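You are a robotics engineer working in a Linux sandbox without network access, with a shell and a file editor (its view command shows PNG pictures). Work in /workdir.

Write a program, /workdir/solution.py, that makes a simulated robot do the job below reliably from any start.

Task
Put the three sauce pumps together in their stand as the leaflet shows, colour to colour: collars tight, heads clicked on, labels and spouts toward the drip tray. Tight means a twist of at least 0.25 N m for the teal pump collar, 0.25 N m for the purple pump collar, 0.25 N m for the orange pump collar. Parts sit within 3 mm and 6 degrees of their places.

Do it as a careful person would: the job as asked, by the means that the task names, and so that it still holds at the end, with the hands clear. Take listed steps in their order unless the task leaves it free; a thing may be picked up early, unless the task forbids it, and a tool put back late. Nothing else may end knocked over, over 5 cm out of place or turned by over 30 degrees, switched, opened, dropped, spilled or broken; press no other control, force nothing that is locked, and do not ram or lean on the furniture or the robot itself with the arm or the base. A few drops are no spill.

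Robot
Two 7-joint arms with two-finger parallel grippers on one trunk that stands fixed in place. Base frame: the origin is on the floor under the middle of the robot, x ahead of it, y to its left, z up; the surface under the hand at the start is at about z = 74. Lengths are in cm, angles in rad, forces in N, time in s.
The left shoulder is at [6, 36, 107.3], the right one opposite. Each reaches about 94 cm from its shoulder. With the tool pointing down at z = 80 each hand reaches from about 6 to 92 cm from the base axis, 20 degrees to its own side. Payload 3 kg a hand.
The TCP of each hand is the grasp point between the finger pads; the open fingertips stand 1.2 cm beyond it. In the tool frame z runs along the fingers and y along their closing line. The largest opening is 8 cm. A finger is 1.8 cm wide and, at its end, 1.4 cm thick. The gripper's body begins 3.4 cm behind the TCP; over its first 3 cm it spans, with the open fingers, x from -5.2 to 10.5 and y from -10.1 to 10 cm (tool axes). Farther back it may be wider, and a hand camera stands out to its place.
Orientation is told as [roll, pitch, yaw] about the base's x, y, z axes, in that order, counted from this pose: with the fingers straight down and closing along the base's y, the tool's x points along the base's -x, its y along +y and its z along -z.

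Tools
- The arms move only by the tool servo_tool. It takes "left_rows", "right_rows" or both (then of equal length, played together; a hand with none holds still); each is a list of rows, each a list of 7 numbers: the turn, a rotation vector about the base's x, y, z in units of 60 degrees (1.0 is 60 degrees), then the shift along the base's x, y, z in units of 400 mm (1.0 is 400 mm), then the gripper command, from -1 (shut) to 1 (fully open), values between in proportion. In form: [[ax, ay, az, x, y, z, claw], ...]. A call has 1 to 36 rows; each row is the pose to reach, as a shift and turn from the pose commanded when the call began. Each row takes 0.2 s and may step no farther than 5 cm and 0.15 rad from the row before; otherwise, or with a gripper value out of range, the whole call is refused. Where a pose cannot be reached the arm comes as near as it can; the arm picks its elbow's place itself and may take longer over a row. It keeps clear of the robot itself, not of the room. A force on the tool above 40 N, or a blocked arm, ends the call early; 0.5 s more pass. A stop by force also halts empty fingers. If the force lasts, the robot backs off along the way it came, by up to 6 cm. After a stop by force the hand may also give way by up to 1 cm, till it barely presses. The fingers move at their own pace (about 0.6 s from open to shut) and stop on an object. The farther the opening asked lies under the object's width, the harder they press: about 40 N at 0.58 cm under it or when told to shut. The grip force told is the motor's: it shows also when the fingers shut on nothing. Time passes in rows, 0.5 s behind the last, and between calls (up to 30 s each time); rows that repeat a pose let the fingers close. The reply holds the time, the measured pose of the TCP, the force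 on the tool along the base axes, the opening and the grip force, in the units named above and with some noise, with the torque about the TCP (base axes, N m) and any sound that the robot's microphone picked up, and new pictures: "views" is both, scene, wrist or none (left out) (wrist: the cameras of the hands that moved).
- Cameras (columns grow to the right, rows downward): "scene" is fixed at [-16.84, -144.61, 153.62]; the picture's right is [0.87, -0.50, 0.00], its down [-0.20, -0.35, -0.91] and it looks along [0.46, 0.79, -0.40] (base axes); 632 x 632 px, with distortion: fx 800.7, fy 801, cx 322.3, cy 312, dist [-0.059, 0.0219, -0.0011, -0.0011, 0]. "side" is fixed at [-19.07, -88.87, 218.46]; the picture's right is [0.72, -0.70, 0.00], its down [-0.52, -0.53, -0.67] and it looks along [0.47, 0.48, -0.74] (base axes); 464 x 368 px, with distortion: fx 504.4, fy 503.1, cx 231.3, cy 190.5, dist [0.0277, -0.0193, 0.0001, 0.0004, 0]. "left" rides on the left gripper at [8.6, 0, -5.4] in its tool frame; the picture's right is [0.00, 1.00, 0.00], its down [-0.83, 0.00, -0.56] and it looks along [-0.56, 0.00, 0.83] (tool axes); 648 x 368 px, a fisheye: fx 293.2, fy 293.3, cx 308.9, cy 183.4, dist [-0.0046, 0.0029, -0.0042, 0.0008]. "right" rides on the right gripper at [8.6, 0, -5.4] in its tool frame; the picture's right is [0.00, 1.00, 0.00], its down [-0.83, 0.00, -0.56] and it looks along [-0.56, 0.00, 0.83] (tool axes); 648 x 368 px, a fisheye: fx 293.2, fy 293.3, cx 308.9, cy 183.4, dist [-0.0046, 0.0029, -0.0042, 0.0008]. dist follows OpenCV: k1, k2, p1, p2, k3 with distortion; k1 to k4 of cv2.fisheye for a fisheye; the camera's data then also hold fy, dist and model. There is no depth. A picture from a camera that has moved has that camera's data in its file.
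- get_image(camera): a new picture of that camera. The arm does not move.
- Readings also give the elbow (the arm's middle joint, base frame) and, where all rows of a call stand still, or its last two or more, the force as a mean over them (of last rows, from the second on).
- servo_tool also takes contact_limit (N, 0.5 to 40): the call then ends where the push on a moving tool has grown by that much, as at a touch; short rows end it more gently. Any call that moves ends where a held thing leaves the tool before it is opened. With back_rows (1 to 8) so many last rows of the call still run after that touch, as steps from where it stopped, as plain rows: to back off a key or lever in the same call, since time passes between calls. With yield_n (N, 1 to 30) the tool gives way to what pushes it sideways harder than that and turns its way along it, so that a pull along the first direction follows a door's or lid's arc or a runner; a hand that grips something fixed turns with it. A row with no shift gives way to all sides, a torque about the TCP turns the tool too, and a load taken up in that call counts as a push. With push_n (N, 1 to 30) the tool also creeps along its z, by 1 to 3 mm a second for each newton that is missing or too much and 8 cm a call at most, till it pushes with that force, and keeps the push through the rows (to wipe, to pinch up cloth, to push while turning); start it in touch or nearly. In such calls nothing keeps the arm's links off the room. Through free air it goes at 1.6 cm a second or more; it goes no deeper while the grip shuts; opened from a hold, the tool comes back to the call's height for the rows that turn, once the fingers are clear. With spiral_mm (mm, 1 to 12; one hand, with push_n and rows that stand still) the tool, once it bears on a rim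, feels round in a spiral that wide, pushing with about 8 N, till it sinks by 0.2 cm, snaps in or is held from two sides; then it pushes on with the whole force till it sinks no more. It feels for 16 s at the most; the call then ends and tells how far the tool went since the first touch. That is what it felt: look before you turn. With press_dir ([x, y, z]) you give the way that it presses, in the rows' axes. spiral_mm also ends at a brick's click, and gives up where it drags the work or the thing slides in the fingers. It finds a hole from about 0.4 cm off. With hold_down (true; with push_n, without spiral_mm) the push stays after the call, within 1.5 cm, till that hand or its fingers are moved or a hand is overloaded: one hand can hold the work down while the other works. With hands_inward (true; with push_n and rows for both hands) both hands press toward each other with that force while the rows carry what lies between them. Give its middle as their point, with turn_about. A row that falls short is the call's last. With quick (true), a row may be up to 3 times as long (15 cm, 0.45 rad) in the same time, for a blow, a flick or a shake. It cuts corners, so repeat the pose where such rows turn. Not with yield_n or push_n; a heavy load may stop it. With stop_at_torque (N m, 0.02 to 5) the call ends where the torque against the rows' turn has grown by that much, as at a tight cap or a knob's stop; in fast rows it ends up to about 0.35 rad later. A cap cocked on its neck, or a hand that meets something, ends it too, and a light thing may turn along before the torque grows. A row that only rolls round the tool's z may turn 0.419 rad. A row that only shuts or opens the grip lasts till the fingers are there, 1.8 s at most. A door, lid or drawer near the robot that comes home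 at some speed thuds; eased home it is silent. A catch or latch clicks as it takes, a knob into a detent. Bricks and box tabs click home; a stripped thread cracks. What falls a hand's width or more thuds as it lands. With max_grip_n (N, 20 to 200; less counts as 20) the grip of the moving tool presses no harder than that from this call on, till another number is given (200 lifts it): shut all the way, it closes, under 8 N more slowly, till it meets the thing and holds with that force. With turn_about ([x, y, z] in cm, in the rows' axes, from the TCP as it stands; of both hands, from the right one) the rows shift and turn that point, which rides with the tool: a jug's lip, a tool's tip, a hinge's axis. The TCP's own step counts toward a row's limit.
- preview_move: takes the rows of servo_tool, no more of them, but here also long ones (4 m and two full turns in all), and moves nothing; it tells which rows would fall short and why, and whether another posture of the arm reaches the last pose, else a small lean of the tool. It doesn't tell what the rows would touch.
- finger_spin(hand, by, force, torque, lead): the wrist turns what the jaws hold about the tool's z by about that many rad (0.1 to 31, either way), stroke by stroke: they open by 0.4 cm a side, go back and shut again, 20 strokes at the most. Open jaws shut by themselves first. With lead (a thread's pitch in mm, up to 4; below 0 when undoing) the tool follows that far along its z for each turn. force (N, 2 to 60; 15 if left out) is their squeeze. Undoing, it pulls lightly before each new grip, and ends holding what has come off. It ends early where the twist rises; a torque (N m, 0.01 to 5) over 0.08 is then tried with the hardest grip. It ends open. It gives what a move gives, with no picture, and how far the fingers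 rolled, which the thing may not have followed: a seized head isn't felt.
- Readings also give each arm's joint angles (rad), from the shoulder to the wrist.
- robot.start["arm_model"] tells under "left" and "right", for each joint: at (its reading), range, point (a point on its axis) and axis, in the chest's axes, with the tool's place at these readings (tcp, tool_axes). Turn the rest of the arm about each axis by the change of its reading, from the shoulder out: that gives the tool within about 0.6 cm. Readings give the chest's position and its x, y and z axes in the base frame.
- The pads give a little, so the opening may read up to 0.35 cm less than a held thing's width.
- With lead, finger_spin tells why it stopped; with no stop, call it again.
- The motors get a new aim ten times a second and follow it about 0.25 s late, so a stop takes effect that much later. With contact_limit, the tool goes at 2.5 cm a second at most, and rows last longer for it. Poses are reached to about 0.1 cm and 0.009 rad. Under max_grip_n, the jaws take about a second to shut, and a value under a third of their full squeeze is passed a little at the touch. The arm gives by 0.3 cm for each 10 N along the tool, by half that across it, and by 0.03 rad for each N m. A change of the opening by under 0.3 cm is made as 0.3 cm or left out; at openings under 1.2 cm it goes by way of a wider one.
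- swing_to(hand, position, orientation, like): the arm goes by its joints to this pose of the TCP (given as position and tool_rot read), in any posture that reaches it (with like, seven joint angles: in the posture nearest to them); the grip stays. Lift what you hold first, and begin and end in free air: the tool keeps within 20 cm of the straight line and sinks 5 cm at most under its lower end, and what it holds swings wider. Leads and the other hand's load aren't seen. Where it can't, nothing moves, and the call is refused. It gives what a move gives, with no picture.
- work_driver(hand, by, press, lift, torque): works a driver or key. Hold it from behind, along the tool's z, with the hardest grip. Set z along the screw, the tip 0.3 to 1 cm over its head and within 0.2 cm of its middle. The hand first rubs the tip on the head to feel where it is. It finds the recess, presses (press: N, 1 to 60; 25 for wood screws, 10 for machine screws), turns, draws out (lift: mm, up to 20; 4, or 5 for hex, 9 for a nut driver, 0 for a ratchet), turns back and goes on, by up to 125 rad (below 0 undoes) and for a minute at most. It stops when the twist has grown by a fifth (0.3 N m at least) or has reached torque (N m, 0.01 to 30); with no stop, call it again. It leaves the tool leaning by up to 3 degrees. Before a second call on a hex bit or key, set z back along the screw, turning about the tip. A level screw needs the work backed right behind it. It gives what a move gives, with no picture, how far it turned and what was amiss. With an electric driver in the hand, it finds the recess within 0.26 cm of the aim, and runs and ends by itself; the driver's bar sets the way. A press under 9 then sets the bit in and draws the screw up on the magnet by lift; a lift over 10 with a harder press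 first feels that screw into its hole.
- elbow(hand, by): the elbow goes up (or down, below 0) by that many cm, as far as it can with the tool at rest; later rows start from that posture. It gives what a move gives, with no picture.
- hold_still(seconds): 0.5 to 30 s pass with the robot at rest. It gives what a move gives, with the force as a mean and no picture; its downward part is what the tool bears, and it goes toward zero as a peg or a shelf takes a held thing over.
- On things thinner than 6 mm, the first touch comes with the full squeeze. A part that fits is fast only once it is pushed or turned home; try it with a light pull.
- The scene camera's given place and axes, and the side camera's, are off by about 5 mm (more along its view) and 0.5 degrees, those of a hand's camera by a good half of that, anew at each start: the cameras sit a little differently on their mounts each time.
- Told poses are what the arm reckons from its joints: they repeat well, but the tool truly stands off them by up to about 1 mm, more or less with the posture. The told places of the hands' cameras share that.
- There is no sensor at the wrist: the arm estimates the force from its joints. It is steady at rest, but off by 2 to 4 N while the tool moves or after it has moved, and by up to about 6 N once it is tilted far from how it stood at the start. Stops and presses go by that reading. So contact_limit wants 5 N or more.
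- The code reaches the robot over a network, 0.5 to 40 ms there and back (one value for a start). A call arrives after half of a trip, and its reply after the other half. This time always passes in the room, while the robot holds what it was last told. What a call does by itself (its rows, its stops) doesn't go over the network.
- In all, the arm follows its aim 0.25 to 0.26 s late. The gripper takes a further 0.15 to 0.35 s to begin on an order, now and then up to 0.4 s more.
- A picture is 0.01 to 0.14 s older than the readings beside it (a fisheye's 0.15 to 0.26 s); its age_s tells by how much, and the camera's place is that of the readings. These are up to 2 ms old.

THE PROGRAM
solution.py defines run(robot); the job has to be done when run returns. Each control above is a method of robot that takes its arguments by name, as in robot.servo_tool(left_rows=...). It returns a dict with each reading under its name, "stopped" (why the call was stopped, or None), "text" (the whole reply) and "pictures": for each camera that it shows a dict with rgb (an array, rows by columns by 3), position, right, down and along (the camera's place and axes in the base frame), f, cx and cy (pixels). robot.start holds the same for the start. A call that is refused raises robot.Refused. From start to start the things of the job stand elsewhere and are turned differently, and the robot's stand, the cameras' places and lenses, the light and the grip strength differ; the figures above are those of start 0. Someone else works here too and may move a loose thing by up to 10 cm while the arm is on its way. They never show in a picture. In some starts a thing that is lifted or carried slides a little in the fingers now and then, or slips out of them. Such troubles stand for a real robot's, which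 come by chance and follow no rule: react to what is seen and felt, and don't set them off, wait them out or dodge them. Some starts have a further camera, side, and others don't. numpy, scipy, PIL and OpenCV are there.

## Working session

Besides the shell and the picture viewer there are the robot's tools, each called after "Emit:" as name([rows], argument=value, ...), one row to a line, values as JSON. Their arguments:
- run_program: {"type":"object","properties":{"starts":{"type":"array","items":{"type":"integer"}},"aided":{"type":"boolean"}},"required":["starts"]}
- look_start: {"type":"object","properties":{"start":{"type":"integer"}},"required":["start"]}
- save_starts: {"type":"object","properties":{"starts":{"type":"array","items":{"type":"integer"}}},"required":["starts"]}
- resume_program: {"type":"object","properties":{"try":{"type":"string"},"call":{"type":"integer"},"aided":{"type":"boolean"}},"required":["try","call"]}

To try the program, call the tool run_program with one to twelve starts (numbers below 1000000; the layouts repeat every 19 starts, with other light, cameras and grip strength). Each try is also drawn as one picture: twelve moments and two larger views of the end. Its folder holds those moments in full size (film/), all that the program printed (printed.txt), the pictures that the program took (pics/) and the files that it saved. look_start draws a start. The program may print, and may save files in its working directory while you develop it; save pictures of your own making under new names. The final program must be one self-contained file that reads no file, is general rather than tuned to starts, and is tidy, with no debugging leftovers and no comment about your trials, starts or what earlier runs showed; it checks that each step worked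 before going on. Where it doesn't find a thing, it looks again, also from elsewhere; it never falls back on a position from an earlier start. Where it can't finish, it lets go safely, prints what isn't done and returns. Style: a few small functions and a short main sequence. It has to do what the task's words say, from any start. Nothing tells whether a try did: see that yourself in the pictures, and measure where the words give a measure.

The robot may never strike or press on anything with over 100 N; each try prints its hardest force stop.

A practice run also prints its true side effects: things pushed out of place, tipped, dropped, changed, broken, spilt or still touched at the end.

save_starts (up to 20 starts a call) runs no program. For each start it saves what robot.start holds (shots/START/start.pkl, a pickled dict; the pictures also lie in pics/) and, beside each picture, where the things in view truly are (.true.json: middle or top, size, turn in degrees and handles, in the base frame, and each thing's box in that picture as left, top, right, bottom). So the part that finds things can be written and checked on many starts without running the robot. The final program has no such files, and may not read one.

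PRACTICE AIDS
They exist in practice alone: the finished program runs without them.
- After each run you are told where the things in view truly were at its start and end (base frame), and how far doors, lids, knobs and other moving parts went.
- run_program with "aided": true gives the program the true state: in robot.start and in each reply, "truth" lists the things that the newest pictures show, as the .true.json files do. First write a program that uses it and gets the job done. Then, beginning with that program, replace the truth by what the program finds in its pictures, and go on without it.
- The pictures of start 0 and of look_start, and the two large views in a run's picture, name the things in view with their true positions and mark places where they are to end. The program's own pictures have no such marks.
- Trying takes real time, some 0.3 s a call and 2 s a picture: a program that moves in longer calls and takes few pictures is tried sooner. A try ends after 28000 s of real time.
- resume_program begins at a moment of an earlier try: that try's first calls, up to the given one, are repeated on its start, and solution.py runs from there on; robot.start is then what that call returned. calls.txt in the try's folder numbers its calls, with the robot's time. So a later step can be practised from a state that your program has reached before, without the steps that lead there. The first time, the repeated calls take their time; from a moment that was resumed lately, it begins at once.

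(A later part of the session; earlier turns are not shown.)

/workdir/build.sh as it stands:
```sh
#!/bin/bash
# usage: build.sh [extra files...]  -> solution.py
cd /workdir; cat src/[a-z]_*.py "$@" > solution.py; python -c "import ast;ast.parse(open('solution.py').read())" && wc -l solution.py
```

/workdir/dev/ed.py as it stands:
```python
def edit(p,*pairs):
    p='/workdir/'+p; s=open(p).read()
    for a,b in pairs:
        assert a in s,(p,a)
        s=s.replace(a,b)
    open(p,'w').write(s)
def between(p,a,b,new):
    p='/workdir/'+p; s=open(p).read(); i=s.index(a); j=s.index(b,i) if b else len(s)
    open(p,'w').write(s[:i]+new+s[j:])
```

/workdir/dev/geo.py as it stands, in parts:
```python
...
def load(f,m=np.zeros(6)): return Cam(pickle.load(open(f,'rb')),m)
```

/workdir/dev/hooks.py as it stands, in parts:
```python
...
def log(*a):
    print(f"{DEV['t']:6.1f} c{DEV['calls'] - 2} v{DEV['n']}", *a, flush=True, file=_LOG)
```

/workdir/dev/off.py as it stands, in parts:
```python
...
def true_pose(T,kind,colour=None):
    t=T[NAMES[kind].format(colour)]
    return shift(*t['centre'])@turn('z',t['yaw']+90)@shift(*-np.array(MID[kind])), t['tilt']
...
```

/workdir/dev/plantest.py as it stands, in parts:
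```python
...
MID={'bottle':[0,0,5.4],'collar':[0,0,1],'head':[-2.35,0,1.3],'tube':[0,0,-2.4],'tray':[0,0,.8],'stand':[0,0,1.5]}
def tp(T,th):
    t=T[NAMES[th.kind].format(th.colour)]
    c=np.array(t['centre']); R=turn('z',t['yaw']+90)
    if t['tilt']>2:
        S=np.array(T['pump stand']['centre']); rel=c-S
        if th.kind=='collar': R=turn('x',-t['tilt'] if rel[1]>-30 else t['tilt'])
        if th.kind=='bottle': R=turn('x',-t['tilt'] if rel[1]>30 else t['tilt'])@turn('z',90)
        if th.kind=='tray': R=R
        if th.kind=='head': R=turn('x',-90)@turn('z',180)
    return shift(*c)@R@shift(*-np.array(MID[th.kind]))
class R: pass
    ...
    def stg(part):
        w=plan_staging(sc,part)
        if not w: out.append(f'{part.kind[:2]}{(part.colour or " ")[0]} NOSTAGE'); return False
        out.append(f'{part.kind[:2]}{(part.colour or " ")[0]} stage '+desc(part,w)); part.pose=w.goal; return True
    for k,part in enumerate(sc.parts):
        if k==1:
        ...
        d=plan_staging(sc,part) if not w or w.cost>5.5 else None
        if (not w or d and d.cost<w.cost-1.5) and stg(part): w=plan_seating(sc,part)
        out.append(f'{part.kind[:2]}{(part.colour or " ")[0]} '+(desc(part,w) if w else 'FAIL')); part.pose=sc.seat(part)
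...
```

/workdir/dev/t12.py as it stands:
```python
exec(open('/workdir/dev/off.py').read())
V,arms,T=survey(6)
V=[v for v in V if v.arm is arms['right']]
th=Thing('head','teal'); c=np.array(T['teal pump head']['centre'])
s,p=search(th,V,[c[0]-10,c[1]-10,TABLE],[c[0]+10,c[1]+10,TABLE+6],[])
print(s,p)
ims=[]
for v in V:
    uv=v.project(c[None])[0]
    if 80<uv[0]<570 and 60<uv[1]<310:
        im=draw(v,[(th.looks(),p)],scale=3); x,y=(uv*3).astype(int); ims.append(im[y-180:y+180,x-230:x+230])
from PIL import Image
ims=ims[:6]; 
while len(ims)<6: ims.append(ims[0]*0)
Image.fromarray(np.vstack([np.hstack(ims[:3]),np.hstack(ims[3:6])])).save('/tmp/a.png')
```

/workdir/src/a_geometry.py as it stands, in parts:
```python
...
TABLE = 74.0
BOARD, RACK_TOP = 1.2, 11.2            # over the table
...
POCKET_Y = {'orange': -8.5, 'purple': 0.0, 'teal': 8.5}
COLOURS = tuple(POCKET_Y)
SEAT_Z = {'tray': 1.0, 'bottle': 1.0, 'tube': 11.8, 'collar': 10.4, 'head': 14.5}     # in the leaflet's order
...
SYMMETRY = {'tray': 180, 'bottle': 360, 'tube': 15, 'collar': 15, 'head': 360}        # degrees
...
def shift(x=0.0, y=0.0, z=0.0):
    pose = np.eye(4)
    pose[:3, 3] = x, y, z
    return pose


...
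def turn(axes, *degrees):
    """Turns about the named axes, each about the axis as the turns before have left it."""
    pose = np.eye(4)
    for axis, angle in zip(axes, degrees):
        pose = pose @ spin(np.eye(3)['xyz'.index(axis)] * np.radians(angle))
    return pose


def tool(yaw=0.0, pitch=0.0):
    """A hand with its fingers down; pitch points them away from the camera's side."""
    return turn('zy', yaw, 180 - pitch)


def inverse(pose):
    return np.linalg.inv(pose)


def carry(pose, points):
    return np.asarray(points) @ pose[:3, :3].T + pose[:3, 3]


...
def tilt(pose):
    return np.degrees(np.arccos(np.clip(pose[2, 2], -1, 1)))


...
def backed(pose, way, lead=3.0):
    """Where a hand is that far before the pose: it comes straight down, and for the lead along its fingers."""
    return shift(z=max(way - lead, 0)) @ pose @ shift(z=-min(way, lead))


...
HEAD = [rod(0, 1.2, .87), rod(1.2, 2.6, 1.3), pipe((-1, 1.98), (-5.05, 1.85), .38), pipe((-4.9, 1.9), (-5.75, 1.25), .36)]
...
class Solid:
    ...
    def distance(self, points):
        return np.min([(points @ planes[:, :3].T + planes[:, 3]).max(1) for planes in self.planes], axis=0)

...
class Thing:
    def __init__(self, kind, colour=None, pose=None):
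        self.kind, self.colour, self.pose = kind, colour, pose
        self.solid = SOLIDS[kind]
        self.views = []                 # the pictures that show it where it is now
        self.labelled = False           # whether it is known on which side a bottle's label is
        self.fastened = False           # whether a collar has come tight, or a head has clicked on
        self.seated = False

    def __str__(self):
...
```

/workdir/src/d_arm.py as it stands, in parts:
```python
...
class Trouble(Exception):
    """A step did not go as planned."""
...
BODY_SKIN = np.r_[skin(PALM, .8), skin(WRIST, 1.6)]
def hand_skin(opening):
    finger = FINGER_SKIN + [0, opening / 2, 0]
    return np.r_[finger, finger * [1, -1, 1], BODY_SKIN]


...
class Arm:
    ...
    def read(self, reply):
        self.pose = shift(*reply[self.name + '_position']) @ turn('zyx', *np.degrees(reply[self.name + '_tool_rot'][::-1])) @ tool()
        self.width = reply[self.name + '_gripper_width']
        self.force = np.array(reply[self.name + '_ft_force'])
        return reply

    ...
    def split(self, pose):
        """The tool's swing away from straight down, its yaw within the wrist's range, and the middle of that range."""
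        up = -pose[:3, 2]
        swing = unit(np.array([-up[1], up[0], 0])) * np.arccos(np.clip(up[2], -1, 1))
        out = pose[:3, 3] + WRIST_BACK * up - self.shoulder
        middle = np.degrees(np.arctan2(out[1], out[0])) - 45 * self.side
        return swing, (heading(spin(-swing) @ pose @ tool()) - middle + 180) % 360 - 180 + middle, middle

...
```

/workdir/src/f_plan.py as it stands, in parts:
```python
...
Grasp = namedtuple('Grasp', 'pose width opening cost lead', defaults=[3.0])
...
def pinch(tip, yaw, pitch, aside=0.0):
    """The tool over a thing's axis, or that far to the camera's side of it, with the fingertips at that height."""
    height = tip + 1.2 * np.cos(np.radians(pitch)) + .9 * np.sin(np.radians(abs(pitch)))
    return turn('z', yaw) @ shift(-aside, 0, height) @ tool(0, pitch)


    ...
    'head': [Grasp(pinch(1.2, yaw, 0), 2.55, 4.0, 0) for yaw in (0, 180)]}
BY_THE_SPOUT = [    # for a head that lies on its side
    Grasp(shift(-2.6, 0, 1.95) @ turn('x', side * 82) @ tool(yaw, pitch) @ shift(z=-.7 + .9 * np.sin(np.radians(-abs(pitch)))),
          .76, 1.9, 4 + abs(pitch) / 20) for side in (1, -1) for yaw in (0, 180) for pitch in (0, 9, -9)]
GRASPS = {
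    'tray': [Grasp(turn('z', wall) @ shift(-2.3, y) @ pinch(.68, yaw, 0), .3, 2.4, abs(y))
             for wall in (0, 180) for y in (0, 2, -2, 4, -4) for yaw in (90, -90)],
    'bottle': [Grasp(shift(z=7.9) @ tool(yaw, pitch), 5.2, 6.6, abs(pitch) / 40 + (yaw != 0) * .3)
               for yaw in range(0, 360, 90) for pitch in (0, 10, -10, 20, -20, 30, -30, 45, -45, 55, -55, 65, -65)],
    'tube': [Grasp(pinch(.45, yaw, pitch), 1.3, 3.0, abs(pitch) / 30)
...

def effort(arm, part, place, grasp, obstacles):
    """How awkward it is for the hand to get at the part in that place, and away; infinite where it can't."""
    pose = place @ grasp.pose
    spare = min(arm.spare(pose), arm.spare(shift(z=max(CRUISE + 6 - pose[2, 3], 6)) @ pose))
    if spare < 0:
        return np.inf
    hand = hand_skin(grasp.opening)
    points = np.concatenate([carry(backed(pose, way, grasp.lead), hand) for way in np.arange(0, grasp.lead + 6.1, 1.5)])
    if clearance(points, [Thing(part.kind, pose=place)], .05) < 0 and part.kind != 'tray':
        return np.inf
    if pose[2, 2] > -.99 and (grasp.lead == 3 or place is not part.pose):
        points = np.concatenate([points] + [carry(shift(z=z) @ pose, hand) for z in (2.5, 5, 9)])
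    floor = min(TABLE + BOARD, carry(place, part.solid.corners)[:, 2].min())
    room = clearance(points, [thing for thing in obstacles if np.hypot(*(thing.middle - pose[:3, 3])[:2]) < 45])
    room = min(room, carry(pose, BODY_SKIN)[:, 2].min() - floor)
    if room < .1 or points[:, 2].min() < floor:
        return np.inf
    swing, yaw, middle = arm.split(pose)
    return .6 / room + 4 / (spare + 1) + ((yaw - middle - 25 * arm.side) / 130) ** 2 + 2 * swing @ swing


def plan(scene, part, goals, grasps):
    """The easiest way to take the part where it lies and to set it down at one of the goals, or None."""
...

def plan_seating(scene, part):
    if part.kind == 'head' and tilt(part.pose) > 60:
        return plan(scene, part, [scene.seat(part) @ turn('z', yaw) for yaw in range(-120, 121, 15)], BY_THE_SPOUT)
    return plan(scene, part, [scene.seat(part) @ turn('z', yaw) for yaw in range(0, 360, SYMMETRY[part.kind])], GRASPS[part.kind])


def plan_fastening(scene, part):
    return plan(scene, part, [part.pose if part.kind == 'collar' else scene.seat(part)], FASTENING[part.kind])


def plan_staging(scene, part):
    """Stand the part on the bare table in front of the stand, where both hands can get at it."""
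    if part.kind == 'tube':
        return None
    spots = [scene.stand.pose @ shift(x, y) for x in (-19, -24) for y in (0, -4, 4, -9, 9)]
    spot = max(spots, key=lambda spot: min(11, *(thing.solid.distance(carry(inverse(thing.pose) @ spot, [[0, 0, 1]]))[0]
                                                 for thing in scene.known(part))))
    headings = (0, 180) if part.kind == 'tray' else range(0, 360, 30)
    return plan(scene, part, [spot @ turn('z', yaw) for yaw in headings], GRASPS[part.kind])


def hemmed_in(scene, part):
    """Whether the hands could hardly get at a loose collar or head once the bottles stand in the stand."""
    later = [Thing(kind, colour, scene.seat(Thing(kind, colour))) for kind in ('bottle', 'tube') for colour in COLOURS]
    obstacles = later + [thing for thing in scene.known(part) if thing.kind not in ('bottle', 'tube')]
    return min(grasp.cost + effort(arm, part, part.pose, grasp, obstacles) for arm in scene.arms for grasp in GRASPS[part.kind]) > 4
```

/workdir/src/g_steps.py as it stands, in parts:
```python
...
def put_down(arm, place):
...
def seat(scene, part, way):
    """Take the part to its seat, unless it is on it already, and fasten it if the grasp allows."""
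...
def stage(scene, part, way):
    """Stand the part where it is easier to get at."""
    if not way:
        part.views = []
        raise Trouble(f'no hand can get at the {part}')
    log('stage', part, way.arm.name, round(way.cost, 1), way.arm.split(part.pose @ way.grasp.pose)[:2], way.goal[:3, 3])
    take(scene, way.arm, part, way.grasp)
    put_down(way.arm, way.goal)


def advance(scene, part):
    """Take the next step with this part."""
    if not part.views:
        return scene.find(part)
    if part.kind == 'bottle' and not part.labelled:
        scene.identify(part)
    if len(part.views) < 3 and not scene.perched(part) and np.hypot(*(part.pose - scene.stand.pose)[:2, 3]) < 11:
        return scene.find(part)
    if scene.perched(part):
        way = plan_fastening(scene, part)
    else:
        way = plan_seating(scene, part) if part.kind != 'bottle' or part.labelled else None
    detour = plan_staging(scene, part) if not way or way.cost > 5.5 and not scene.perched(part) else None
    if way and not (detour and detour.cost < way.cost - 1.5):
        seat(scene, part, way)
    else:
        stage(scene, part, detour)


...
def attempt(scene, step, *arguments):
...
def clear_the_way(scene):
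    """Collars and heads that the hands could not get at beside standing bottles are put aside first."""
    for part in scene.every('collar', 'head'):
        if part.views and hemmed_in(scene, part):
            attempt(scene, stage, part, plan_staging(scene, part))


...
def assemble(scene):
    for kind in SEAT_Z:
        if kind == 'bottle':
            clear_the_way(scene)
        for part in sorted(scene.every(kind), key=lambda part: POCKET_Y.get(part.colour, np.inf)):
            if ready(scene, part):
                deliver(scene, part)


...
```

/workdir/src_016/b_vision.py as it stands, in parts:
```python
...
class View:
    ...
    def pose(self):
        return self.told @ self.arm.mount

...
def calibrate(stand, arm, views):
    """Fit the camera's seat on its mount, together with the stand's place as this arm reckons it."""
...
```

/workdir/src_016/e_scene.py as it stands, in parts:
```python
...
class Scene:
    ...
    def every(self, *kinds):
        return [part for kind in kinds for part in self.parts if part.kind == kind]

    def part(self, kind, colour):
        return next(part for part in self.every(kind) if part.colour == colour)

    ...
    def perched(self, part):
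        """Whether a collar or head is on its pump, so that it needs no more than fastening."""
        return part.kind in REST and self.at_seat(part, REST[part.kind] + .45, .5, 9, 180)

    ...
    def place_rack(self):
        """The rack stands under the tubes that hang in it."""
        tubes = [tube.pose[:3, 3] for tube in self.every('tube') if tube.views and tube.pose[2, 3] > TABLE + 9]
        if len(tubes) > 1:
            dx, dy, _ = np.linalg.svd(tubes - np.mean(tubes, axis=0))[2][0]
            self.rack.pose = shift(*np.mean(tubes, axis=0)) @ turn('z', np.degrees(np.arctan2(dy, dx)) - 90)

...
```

View /tmp/a.png

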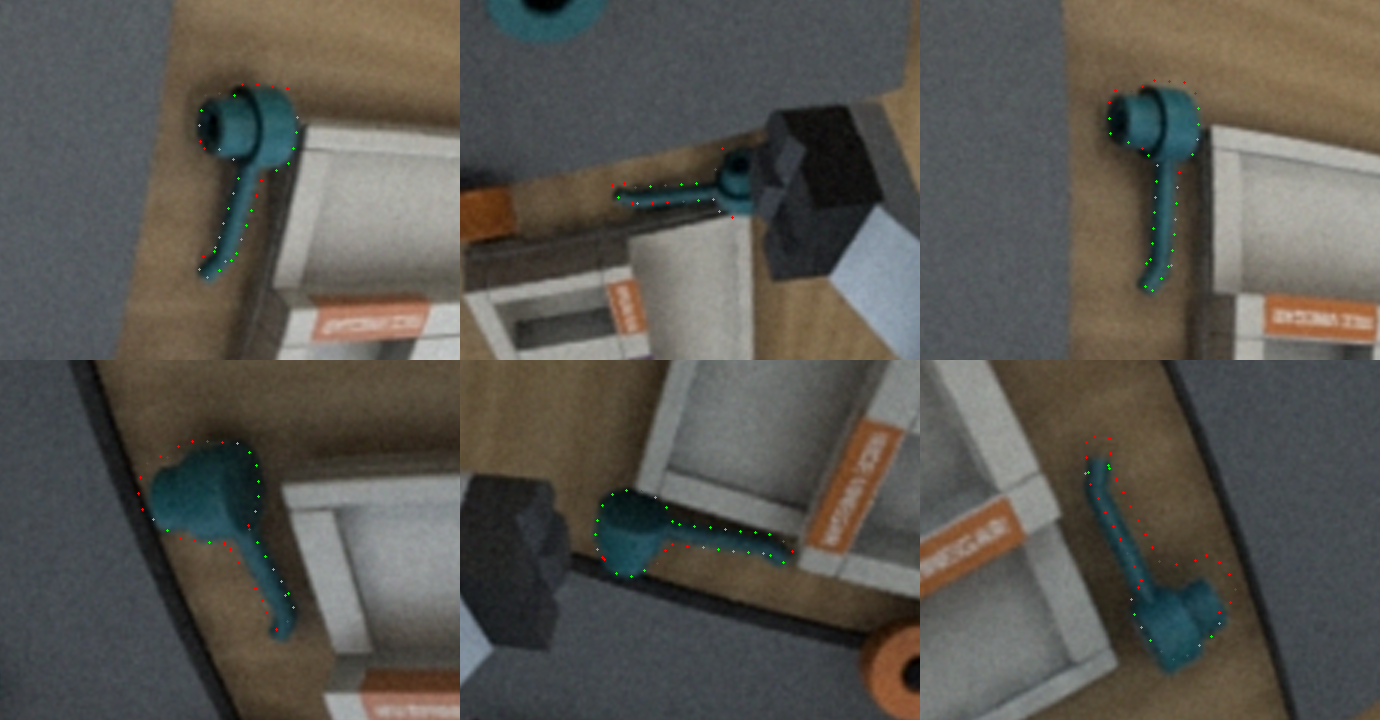

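```bash
cd /workdir && export OMP_NUM_THREADS=1 OPENBLAS_NUM_THREADS=1 && cat > /tmp/e2.py <<'EOF'
exec(open('dev/ed.py').read())
between('src/f_plan.py','BY_THE_SPOUT =','GRASPS = {','''BY_THE_STEM = [     # for a head that has toppled: from the side, with the fingers clear of its wider top
    Grasp(turn('z', roll) @ shift(z=height) @ turn('x', side * swing) @ tool(yaw) @ shift(z=-.65), 1.74, 3.0, cost)
    for swing, height, cost in ((90, .15, 0), (79, -.07, .3), (69, -.3, 1.1), (135, -.1, 2))
    for side in (1, -1) for roll in (0, 11, -11) for yaw in (90, -90)]
LYING = [shift(z=1.3) @ turn('yx', -9.4, side * 90) @ shift(z=-1.9) for side in (1, -1)]      # how such a head rests
''')
edit('src/f_plan.py',('''def effort(arm''','''def toppled(part):
    return part.kind == 'head' and part.pose is not None and tilt(part.pose) > 60


def grasps_for(part):
    return BY_THE_STEM if toppled(part) else GRASPS[part.kind]


def effort(arm'''))
between('src/f_plan.py','def plan_seating','def plan_fastening','''def plan_seating(scene, part):
    """A toppled head may go on facing any way, and is turned afterwards."""
    headings = range(0, 360, 15 if toppled(part) else SYMMETRY[part.kind])
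    return plan(scene, part, [scene.seat(part) @ turn('z', yaw) for yaw in headings], grasps_for(part))


''')
edit('src/f_plan.py',('''    return plan(scene, part, [spot @ turn('z', yaw) for yaw in headings], GRASPS[part.kind])''',
'''    rests = LYING if toppled(part) else [np.eye(4)]
    return plan(scene, part, [spot @ turn('z', yaw) @ rest for yaw in headings for rest in rests], grasps_for(part))'''),
("for arm in scene.arms for grasp in GRASPS[part.kind]) > 4","for arm in scene.arms for grasp in grasps_for(part)) > 4"),
('"""Stand the part on the bare','"""Put the part on the bare'))
edit('src/a_geometry.py',("        self.seated = False\n","        self.staged = False             # whether it has been put where it is easy to get at\n        self.seated = False\n"))
edit('src/g_steps.py',("    put_down(way.arm, way.goal)\n","    put_down(way.arm, way.goal)\n    part.staged = True\n"),
('"""Stand the part where it is easier','"""Put the part where it is easier'),
("way.cost > 5.5 and not scene.perched(part) else None","way.cost > 5.5 and not (part.staged or scene.perched(part)) else None"),
("key=lambda part: POCKET_Y.get(part.colour, np.inf))","key=lambda part: (not toppled(part), POCKET_Y.get(part.colour, np.inf)))"))
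edit('dev/plantest.py',("if th.kind=='head': R=turn('x',-90)@turn('z',180)","if th.kind=='head': R=turn('z',t['yaw']-13)@LYING[0]@turn('x',0); R[:3,3]=0"),
("(not w or d and d.cost<w.cost-1.5) and stg(part)","(not w or d and d.cost<w.cost-1.5 and not part.staged) and stg(part)"),("part.pose=w.goal; return True","part.pose=w.goal; part.staged=True; return True"),
("    for k,part in enumerate(sc.parts):","    sc.parts.sort(key=lambda p:(list(SEAT_Z).index(p.kind),not toppled(p)))\n    for k,part in enumerate(sc.parts):"))
edit('dev/t12.py',("th=Thing('head'","S,_=true_pose(T,'stand'); calibrate(Thing('stand',pose=S),arms['right'],V[:4])\nth=Thing('head'"),("print(s,p)","print(s,p,carry(p,MID['head']),c)"))
EOF
python /tmp/e2.py; python dev/t12.py; python - <<'EOF'
import glob
for f in sorted(glob.glob('/workdir/src/[a-f]_*.py')): exec(compile(open(f).read(),f,'exec'))
np.set_printoptions(precision=2,suppress=True)
for L in LYING: print(L, [carry(L,p)[:,2].min().round(2) for p in HEAD]); print(turn('z',-180)@L)
EOF
```

```text
0.7805208102600434 [[ -0.98   0.19  -0.05  60.44]
 [ -0.04   0.02   1.   -20.21]
 [  0.19   0.98  -0.01  75.48]
 [  0.     0.     0.     1.  ]] [ 62.68 -18.8   75.01] [ 62.7 -18.8  74.9]
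[[ 0.99 -0.16 -0.    0.  ]
 [ 0.    0.   -1.    1.9 ]
 [ 0.16  0.99  0.    1.3 ]
 [ 0.    0.    0.    1.  ]] [np.float64(0.43), np.float64(0.0), np.float64(0.1), np.float64(0.0)]
[[-0.99  0.16 -0.    0.  ]
 [-0.   -0.    1.   -1.9 ]
 [ 0.16  0.99  0.    1.3 ]
 [ 0.    0.    0.    1.  ]]
[[ 0.99  0.16 -0.    0.  ]
 [ 0.    0.    1.   -1.9 ]
 [ 0.16 -0.99  0.    1.3 ]
 [ 0.    0.    0.    1.  ]] [np.float64(0.43), np.float64(0.0), np.float64(0.1), np.float64(0.0)]
[[-0.99 -0.16  0.   -0.  ]
 [-0.   -0.   -1.    1.9 ]
 [ 0.16 -0.99  0.    1.3 ]
 [ 0.    0.    0.    1.  ]]
```

```bash
cd /workdir && export OMP_NUM_THREADS=1 OPENBLAS_NUM_THREADS=1 && python dev/plantest.py '[6]' & 
cd /workdir && export OMP_NUM_THREADS=1 OPENBLAS_NUM_THREADS=1 && cat > dev/racktest.py <<'EOF'
import sys; sys.argv=[sys.argv[0],'[]']
exec(open('/workdir/dev/plantest.py').read())
for s in (7,0):
  T=pickle.load(open(f'/workdir/data/truth{s}.pkl','rb')); r=R(); r.start=pickle.load(open(f'/workdir/shots/{s}/start.pkl','rb'))
  sc=Scene(r)
  for b,c in zip(sc.every('bottle'),COLOURS): b.colour=c
  for th in [sc.stand]+sc.parts: th.pose=tp(T,th); th.views=[1]
  sc.leaflet.pose=sc.stand.pose; sc.place_rack()
  for p in sc.every('tray','bottle','tube'): p.pose=sc.seat(p)
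  for kind in ('collar','head'):
    part=sc.part(kind,'purple')
    for dx,dy in ((-4,0),(-3,4),(-1.7,-2.7),(0,0),(0,7),(1.5,-6)):
        part.pose=shift(sc.rack.pose[0,3]+dx,sc.rack.pose[1,3]+dy,TABLE+BOARD)@turn('z',20)
        t=time.time(); w=plan_staging(sc,part)
        if w:
            p0=w.arm.split(part.pose@w.grasp.pose); print(s,kind,dx,dy,w.arm.name,round(w.cost,1),round(p0[1]),np.degrees(p0[0]),w.grasp.lead,round(time.time()-t,1),flush=True)
        else: print(s,kind,dx,dy,None,flush=True)
    for p in sc.every(kind): p.pose=sc.seat(p)
EOF
python dev/racktest.py; wait
```

```text
7 collar -4 0 right 6.8 -10 [ -4.86 -27.57   0.  ] 3.0 2.3
7 collar -3 4 right 8.4 185 [  2.61 -29.89   0.  ] 3.0 1.9
7 collar -1.7 -2.7 None
7 collar 0 0 right 14.1 170 [ -9.38 -53.18   0.  ] 7.0 1.0
7 collar 0 7 None
7 collar 1.5 -6 None
7 head -4 0 right 6.9 185 [  2.61 -29.89   0.  ] 3.0 2.1
7 head -3 4 right 7.9 185 [  2.61 -29.89   0.  ] 3.0 1.5
7 head -1.7 -2.7 right 10.2 170 [ -8.34 -47.27   0.  ] 7.0 1.5
7 head 0 0 right 12.8 170 [ -9.55 -54.16   0.  ] 7.0 0.8
7 head 0 7 right 19.5 200 [ 18.81 -51.68   0.  ] 7.0 0.6
7 head 1.5 -6 None
0 collar -4 0 right 6.1 5 [  2.44 -27.89   0.  ] 3.0 2.9
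0 collar -3 4 right 8.7 185 [  2.61 -29.89   0.  ] 3.0 1.8
0 collar -1.7 -2.7 None
0 collar 0 0 None
0 collar 0 7 None
0 collar 1.5 -6 None
0 head -4 0 right 7.1 170 [ -5.21 -29.54   0.  ] 3.0 1.7
0 head -3 4 right 8.2 185 [  2.61 -29.89   0.  ] 3.0 1.1
0 head -1.7 -2.7 right 10.4 170 [ -8.34 -47.27   0.  ] 7.0 1.3
0 head 0 0 right 12.9 170 [ -9.55 -54.16   0.  ] 7.0 0.7
0 head 0 7 None
0 head 1.5 -6 None
6 early | coo stage r6.9(-76/25>75/15) | boo l7.8(90/35>-0/55) | het stage r2.3(90/2>60/2) | het r6.7(60/11>4/79) 50s
```

```bash
cd /workdir && export OMP_NUM_THREADS=1 OPENBLAS_NUM_THREADS=1 && cat > dev/racktest2.py <<'EOF'
import sys; sys.argv=[sys.argv[0],'[]']
exec(open('/workdir/dev/plantest.py').read())
rack=Thing('rack',pose=shift(0,0,TABLE+RACK_TOP))
for dx in (-3,-2.4,-1.7,-1,0,1,2,3,5):
    out=[]
    for pitch in (-30,-36,-42,-48,-54,-58):
      best=-9
      for tip,aside in ((.8,0),(1.1,0),(.8,.4),(.8,-.4)):
        pose=shift(dx,0,TABLE+BOARD)@pinch(tip,180,pitch,aside)
        pts=np.concatenate([carry(backed(pose,w,7),hand_skin(5.2)) for w in np.arange(0,13.1,1.5)])
        r=min(rack.solid.distance(carry(inverse(rack.pose),pts)).min(),carry(pose,BODY_SKIN)[:,2].min()-TABLE-BOARD)
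        if (tip,aside)==(.8,0): r0=r
        best=max(best,r)
      out.append(f'{r0:5.1f}/{best:4.1f}')
    print(dx,*out)
EOF
python dev/racktest2.py; python - <<'EOF'
import pickle
T=pickle.load(open('/workdir/data/truth7.pkl','rb'))
for k,t in T.items():
    if 'collar' in k or 'head' in k or 'tube' in k: print(k,t['centre'],t['tilt'])
EOF
```

```text
-3   0.3/ 0.5   0.6/ 0.9   1.0/ 1.4   1.3/ 1.6   0.6/ 0.9   0.1/ 0.4
-2.4  -0.1/ 0.3   0.4/ 0.7   0.9/ 0.9   1.3/ 1.3   0.6/ 0.9   0.1/ 0.4
-1.7  -0.1/-0.1   0.0/ 0.4   0.5/ 0.8   0.9/ 1.0   0.6/ 0.9   0.1/ 0.4
-1  -0.5/-0.2  -0.1/-0.1   0.1/ 0.5   0.4/ 0.7   0.6/ 0.8   0.1/ 0.4
0  -0.5/-0.5  -0.5/-0.3  -0.3/-0.1  -0.1/ 0.3   0.2/ 0.6   0.1/ 0.4
1  -0.5/-0.5  -0.5/-0.5  -0.4/-0.3  -0.3/-0.3  -0.3/ 0.1   0.0/ 0.2
2  -0.5/-0.5  -0.5/-0.5  -0.5/-0.5  -0.4/-0.4  -0.5/-0.4  -0.3/-0.3
3  -0.5/-0.5  -0.5/-0.5  -0.5/-0.5  -0.5/-0.4  -0.5/-0.4  -0.4/-0.4
5  -0.5/-0.5  -0.5/-0.5  -0.5/-0.5  -0.5/-0.5  -0.5/-0.5  -0.5/-0.5
teal pump tube [77.8, -41.8, 82.8] 0
purple pump tube [77.8, -26.2, 82.8] 0
orange pump tube [77.8, -34.0, 82.8] 0
teal pump collar [69.4, -37.1, 76.2] 0
teal pump head [58.9, -26.2, 76.5] 0
purple pump collar [70.4, -44.3, 76.2] 0
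purple pump head [60.0, -34.5, 76.5] 0
orange pump collar [66.6, -26.2, 76.2] 0
orange pump head [59.0, -41.8, 76.5] 0
```

```bash
cd /workdir && cat > /tmp/e3.py <<'EOF'
exec(open('dev/ed.py').read())
edit('src/g_steps.py',('''    if not way:
        part.views = []
        raise Trouble(f'no hand can get at the {part}')
    log('stage\'''','''    log('stage\''''),
('''def advance(scene''','''def make_room(scene, part):
    """Put aside the loose collar or head that lies nearest to a part that no hand can get at."""
    near = [(np.linalg.norm(other.middle - part.middle), other) for other in scene.every('collar', 'head')
            if other is not part and other.views and not (other.staged or scene.perched(other))]
    for distance, other in sorted(near, key=first):
        way = distance < 15 and plan_staging(scene, other)
        if way:
            return stage(scene, other, way)
    part.views = []
    raise Trouble(f'no hand can get at the {part}')


def advance(scene'''),
('''    else:
        stage(scene, part, detour)''','''    elif detour:
        stage(scene, part, detour)
    else:
        make_room(scene, part)'''),
('''        if part.views and hemmed_in(scene, part):
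            attempt(scene, stage, part, plan_staging(scene, part))''','''        way = part.views and hemmed_in(scene, part) and plan_staging(scene, part)
        if way:
            attempt(scene, stage, part, way)'''))
EOF
python /tmp/e3.py && ./build.sh dev/hooks.py
```

```text
1347 solution.py
```

Emit:
run_program(starts=[63,64,79,65], aided=true)

```text
start 63: the program ran to its end; ended at 1554 s after 600 calls; force stops 0; side effects: pump head teal on the floor; picture: runs/017_start63/film.png
truly, at the start (base frame, cm): teal tasting bottle middle [77.0, 17.2, 80.6], turned 137.0 degrees; teal pump tube middle [77.8, -41.8, 82.8], turned 90.0 degrees; purple tasting bottle middle [66.3, 24.7, 80.6], turned 59.0 degrees; purple pump tube middle [77.8, -26.2, 82.8], turned 90.0 degrees; orange tasting bottle middle [79.2, 45.5, 76.6], turned 8.0 degrees; orange pump tube middle [77.8, -34.0, 82.8], turned 90.0 degrees; steel drip tray middle [55.2, 32.5, 76.0], turned -97.0 degrees; teal pump collar middle [66.6, -33.5, 76.2], turned -31.0 degrees; teal pump head middle [62.7, -18.8, 74.9], turned -167.0 degrees; purple pump collar middle [69.8, -41.8, 76.2], turned 90.0 degrees; purple pump head middle [58.9, -34.0, 76.5], turned -90.0 degrees; orange pump collar middle [72.4, -21.4, 76.0], turned -46.0 degrees; orange pump head middle [61.4, -42.1, 76.5], turned -90.0 degrees; grey parts board middle [67.3, -34.0, 79.6], turned -90.0 degrees; grey bottle board middle [67.2, 27.2, 74.6], turned -97.0 degrees; pump stand middle [67.0, -4.0, 75.5], turned -90.0 degrees
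truly, at the end (base frame, cm): teal tasting bottle middle [70.1, 4.5, 80.4], turned -90.0 degrees; teal pump tube middle [70.1, 4.5, 83.4], turned 101.0 degrees; purple tasting bottle middle [70.1, -3.9, 80.4], turned -89.0 degrees; purple pump tube middle [70.1, -3.9, 83.4], turned 79.0 degrees; orange tasting bottle middle [70.1, -12.4, 80.4], turned -89.0 degrees; orange pump tube middle [70.1, -12.5, 83.4], turned 74.0 degrees; steel drip tray middle [63.4, -4.0, 75.8], turned -90.0 degrees; teal pump collar middle [70.1, 4.5, 85.4], turned 163.0 degrees; teal pump head middle [59.3, -89.7, 1.3], turned -109.0 degrees; purple pump collar middle [70.1, -3.9, 85.4], turned -60.0 degrees; purple pump head middle [67.7, -3.9, 89.9], turned -90.0 degrees; orange pump collar middle [70.1, -12.4, 85.4], turned 24.0 degrees; orange pump head middle [67.8, -12.5, 89.9], turned -90.0 degrees; grey parts board middle [67.3, -34.0, 79.6], turned -90.0 degrees; grey bottle board middle [67.2, 27.2, 74.6], turned -97.0 degrees
right arm: the arm fell short
right arm: stopped in row 2 (right hand): the arm was blocked (hand on something outside); the commanded pose is now the measured one
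right arm: stopped in row 3 (right hand): the arm was blocked (hand on something outside); the commanded pose is now the measured one
the teal head is not to be seen
the teal head is not to be seen
the teal head is not to be seen
the teal head is not to be seen
Not done: teal head

start 64: the program ran to its end; ended at 898 s after 349 calls; force stops 0; side effects: none; picture: runs/017_start64/film.png
truly, at the start (base frame, cm): teal tasting bottle middle [71.7, 10.1, 79.1], turned 90.0 degrees; teal pump tube middle [77.8, -41.8, 82.8], turned 90.0 degrees; purple tasting bottle middle [68.4, 45.9, 76.6], turned 2.0 degrees; purple pump tube middle [77.8, -26.2, 82.8], turned 90.0 degrees; orange tasting bottle middle [80.5, 34.9, 80.6], turned -163.0 degrees; orange pump tube middle [77.8, -34.0, 82.8], turned 90.0 degrees; steel drip tray middle [52.8, 31.5, 76.0], turned -23.0 degrees; teal pump collar middle [69.4, -37.1, 76.2], turned -105.0 degrees; teal pump head middle [58.9, -26.2, 76.5], turned -90.0 degrees; purple pump collar middle [70.4, -44.3, 76.2], turned -111.0 degrees; purple pump head middle [59.9, -34.6, 76.5], turned 84.0 degrees; orange pump collar middle [66.6, -26.2, 76.2], turned 67.0 degrees; orange pump head middle [58.9, -41.8, 76.5], turned -90.0 degrees; grey parts board middle [67.3, -34.0, 79.6], turned -90.0 degrees; grey bottle board middle [67.8, 26.5, 74.6], turned -87.0 degrees; pump stand middle [67.0, -4.0, 75.5], turned -90.0 degrees
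truly, at the end (base frame, cm): teal tasting bottle middle [70.1, 4.5, 80.4], turned -90.0 degrees; teal pump tube middle [70.2, 4.5, 83.4], turned 108.0 degrees; purple tasting bottle middle [77.9, 48.7, 76.6], turned -175.0 degrees; purple pump tube middle [77.8, -26.2, 82.8], turned 90.0 degrees; orange tasting bottle middle [70.1, -12.5, 80.4], turned -89.0 degrees; orange pump tube middle [70.1, -12.5, 83.4], turned 60.0 degrees; steel drip tray middle [63.3, -4.0, 75.8], turned -90.0 degrees; teal pump collar middle [70.1, 4.5, 85.4], turned 101.0 degrees; teal pump head middle [67.8, 4.5, 89.9], turned -90.0 degrees; purple pump collar middle [70.4, -44.3, 76.2], turned -111.0 degrees; purple pump head middle [59.9, -34.6, 76.5], turned 84.0 degrees; orange pump collar middle [70.1, -12.5, 85.4], turned -92.0 degrees; orange pump head middle [67.8, -12.6, 89.9], turned -89.0 degrees; grey parts board middle [67.3, -34.0, 79.6], turned -90.0 degrees; grey bottle board middle [67.8, 26.5, 74.6], turned -87.0 degrees
the purple bottle slipped out of the fingers
no hand can get at the purple bottle
no hand can get at the purple bottle
no hand can get at the purple bottle
no hand can get at the purple bottle
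no hand can get at the purple bottle
Not done: purple bottle, purple tube, purple collar, purple head

start 79: the program ran to its end; ended at 1049 s after 407 calls; force stops 0; side effects: none; picture: runs/017_start79/film.png
truly, at the start (base frame, cm): teal tasting bottle middle [85.4, 31.7, 80.6], turned -12.0 degrees; teal pump tube middle [82.8, -41.8, 82.8], turned 90.0 degrees; purple tasting bottle middle [73.0, 15.8, 80.6], turned -174.0 degrees; purple pump tube middle [82.8, -26.2, 82.8], turned 90.0 degrees; orange tasting bottle middle [73.6, 45.6, 76.6], turned -158.0 degrees; orange pump tube middle [82.8, -34.0, 82.8], turned 90.0 degrees; steel drip tray middle [64.3, 26.3, 76.0], turned -89.0 degrees; teal pump collar middle [73.2, -44.7, 76.2], turned -49.0 degrees; teal pump head middle [75.2, -32.4, 76.5], turned -2.0 degrees; purple pump collar middle [66.2, -47.2, 75.7], turned 73.0 degrees; purple pump head middle [65.3, -33.3, 76.5], turned 34.0 degrees; orange pump collar middle [73.2, -21.3, 76.0], turned 106.0 degrees; orange pump head middle [64.0, -41.8, 76.5], turned -90.0 degrees; grey bottle board middle [73.3, 26.4, 74.6], turned -89.0 degrees; grey parts board middle [72.3, -34.0, 79.6], turned -90.0 degrees; pump stand middle [72.0, -4.0, 75.5], turned -90.0 degrees
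truly, at the end (base frame, cm): teal tasting bottle middle [75.2, 4.6, 80.4], turned -90.0 degrees; teal pump tube middle [75.1, 4.6, 83.4], turned 110.0 degrees; purple tasting bottle middle [75.2, -3.9, 80.4], turned -90.0 degrees; purple pump tube middle [75.1, -3.9, 83.4], turned 88.0 degrees; orange tasting bottle middle [75.2, -12.5, 80.4], turned -90.0 degrees; orange pump tube middle [75.1, -12.5, 83.4], turned 94.0 degrees; steel drip tray middle [68.5, -4.0, 75.8], turned -91.0 degrees; teal pump collar middle [75.2, 4.6, 85.4], turned 162.0 degrees; teal pump head middle [72.8, 4.6, 89.9], turned -90.0 degrees; purple pump collar middle [75.2, -3.9, 85.4], turned -151.0 degrees; purple pump head middle [72.7, -3.9, 89.9], turned -90.0 degrees; orange pump collar middle [75.2, -12.5, 85.4], turned -151.0 degrees; orange pump head middle [72.7, -12.5, 89.9], turned -90.0 degrees; grey parts board middle [72.3, -34.0, 79.6], turned -90.0 degrees
the teal head is not where it was
All three pumps stand assembled.

start 65: the program ran to its end; ended at 914 s after 321 calls; force stops 0; side effects: none; picture: runs/017_start65/film.png
truly, at the start (base frame, cm): teal tasting bottle middle [69.1, 26.8, 80.6], turned -171.0 degrees; teal pump tube middle [77.8, -31.8, 82.8], turned 90.0 degrees; purple tasting bottle middle [77.4, 26.6, 80.6], turned 174.0 degrees; purple pump tube middle [77.8, -16.2, 82.8], turned 90.0 degrees; orange tasting bottle middle [68.9, 45.4, 80.6], turned 77.0 degrees; orange pump tube middle [77.8, -24.0, 82.8], turned 90.0 degrees; steel drip tray middle [53.7, 34.1, 76.0], turned 75.0 degrees; teal pump collar middle [68.2, -19.6, 76.2], turned 54.0 degrees; teal pump head middle [60.9, -14.2, 76.5], turned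 -11.0 degrees; purple pump collar middle [66.9, -32.2, 76.2], turned -123.0 degrees; purple pump head middle [58.9, -24.0, 76.5], turned -90.0 degrees; orange pump collar middle [68.1, -11.2, 75.9], turned 130.0 degrees; orange pump head middle [58.9, -31.8, 76.5], turned -90.0 degrees; grey parts board middle [67.3, -24.0, 79.6], turned -90.0 degrees; pump stand middle [67.0, 6.0, 75.5], turned -90.0 degrees; grey bottle board middle [67.5, 35.9, 74.6], turned -94.0 degrees
truly, at the end (base frame, cm): teal tasting bottle middle [70.1, 14.5, 80.4], turned -89.0 degrees; teal pump tube middle [70.1, 14.6, 83.4], turned 112.0 degrees; purple tasting bottle middle [70.1, 6.1, 80.4], turned -90.0 degrees; purple pump tube middle [70.1, 6.1, 83.4], turned 101.0 degrees; orange tasting bottle middle [70.1, -2.4, 80.4], turned -90.0 degrees; orange pump tube middle [70.1, -2.4, 83.4], turned 144.0 degrees; steel drip tray middle [63.3, 6.0, 75.8], turned 90.0 degrees; teal pump collar middle [70.1, 14.5, 85.4], turned -89.0 degrees; teal pump head middle [67.8, 14.5, 89.8], turned -89.0 degrees; purple pump collar middle [70.1, 6.1, 85.4], turned 70.0 degrees; purple pump head middle [67.7, 6.0, 89.9], turned -89.0 degrees; orange pump collar middle [70.1, -2.4, 85.4], turned -95.0 degrees; orange pump head middle [67.7, -2.5, 89.9], turned -89.0 degrees; grey bottle board middle [67.5, 35.9, 74.6], turned -94.0 degrees; grey parts board middle [67.3, -24.0, 79.6], turned -90.0 degrees
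All three pumps stand assembled.
```

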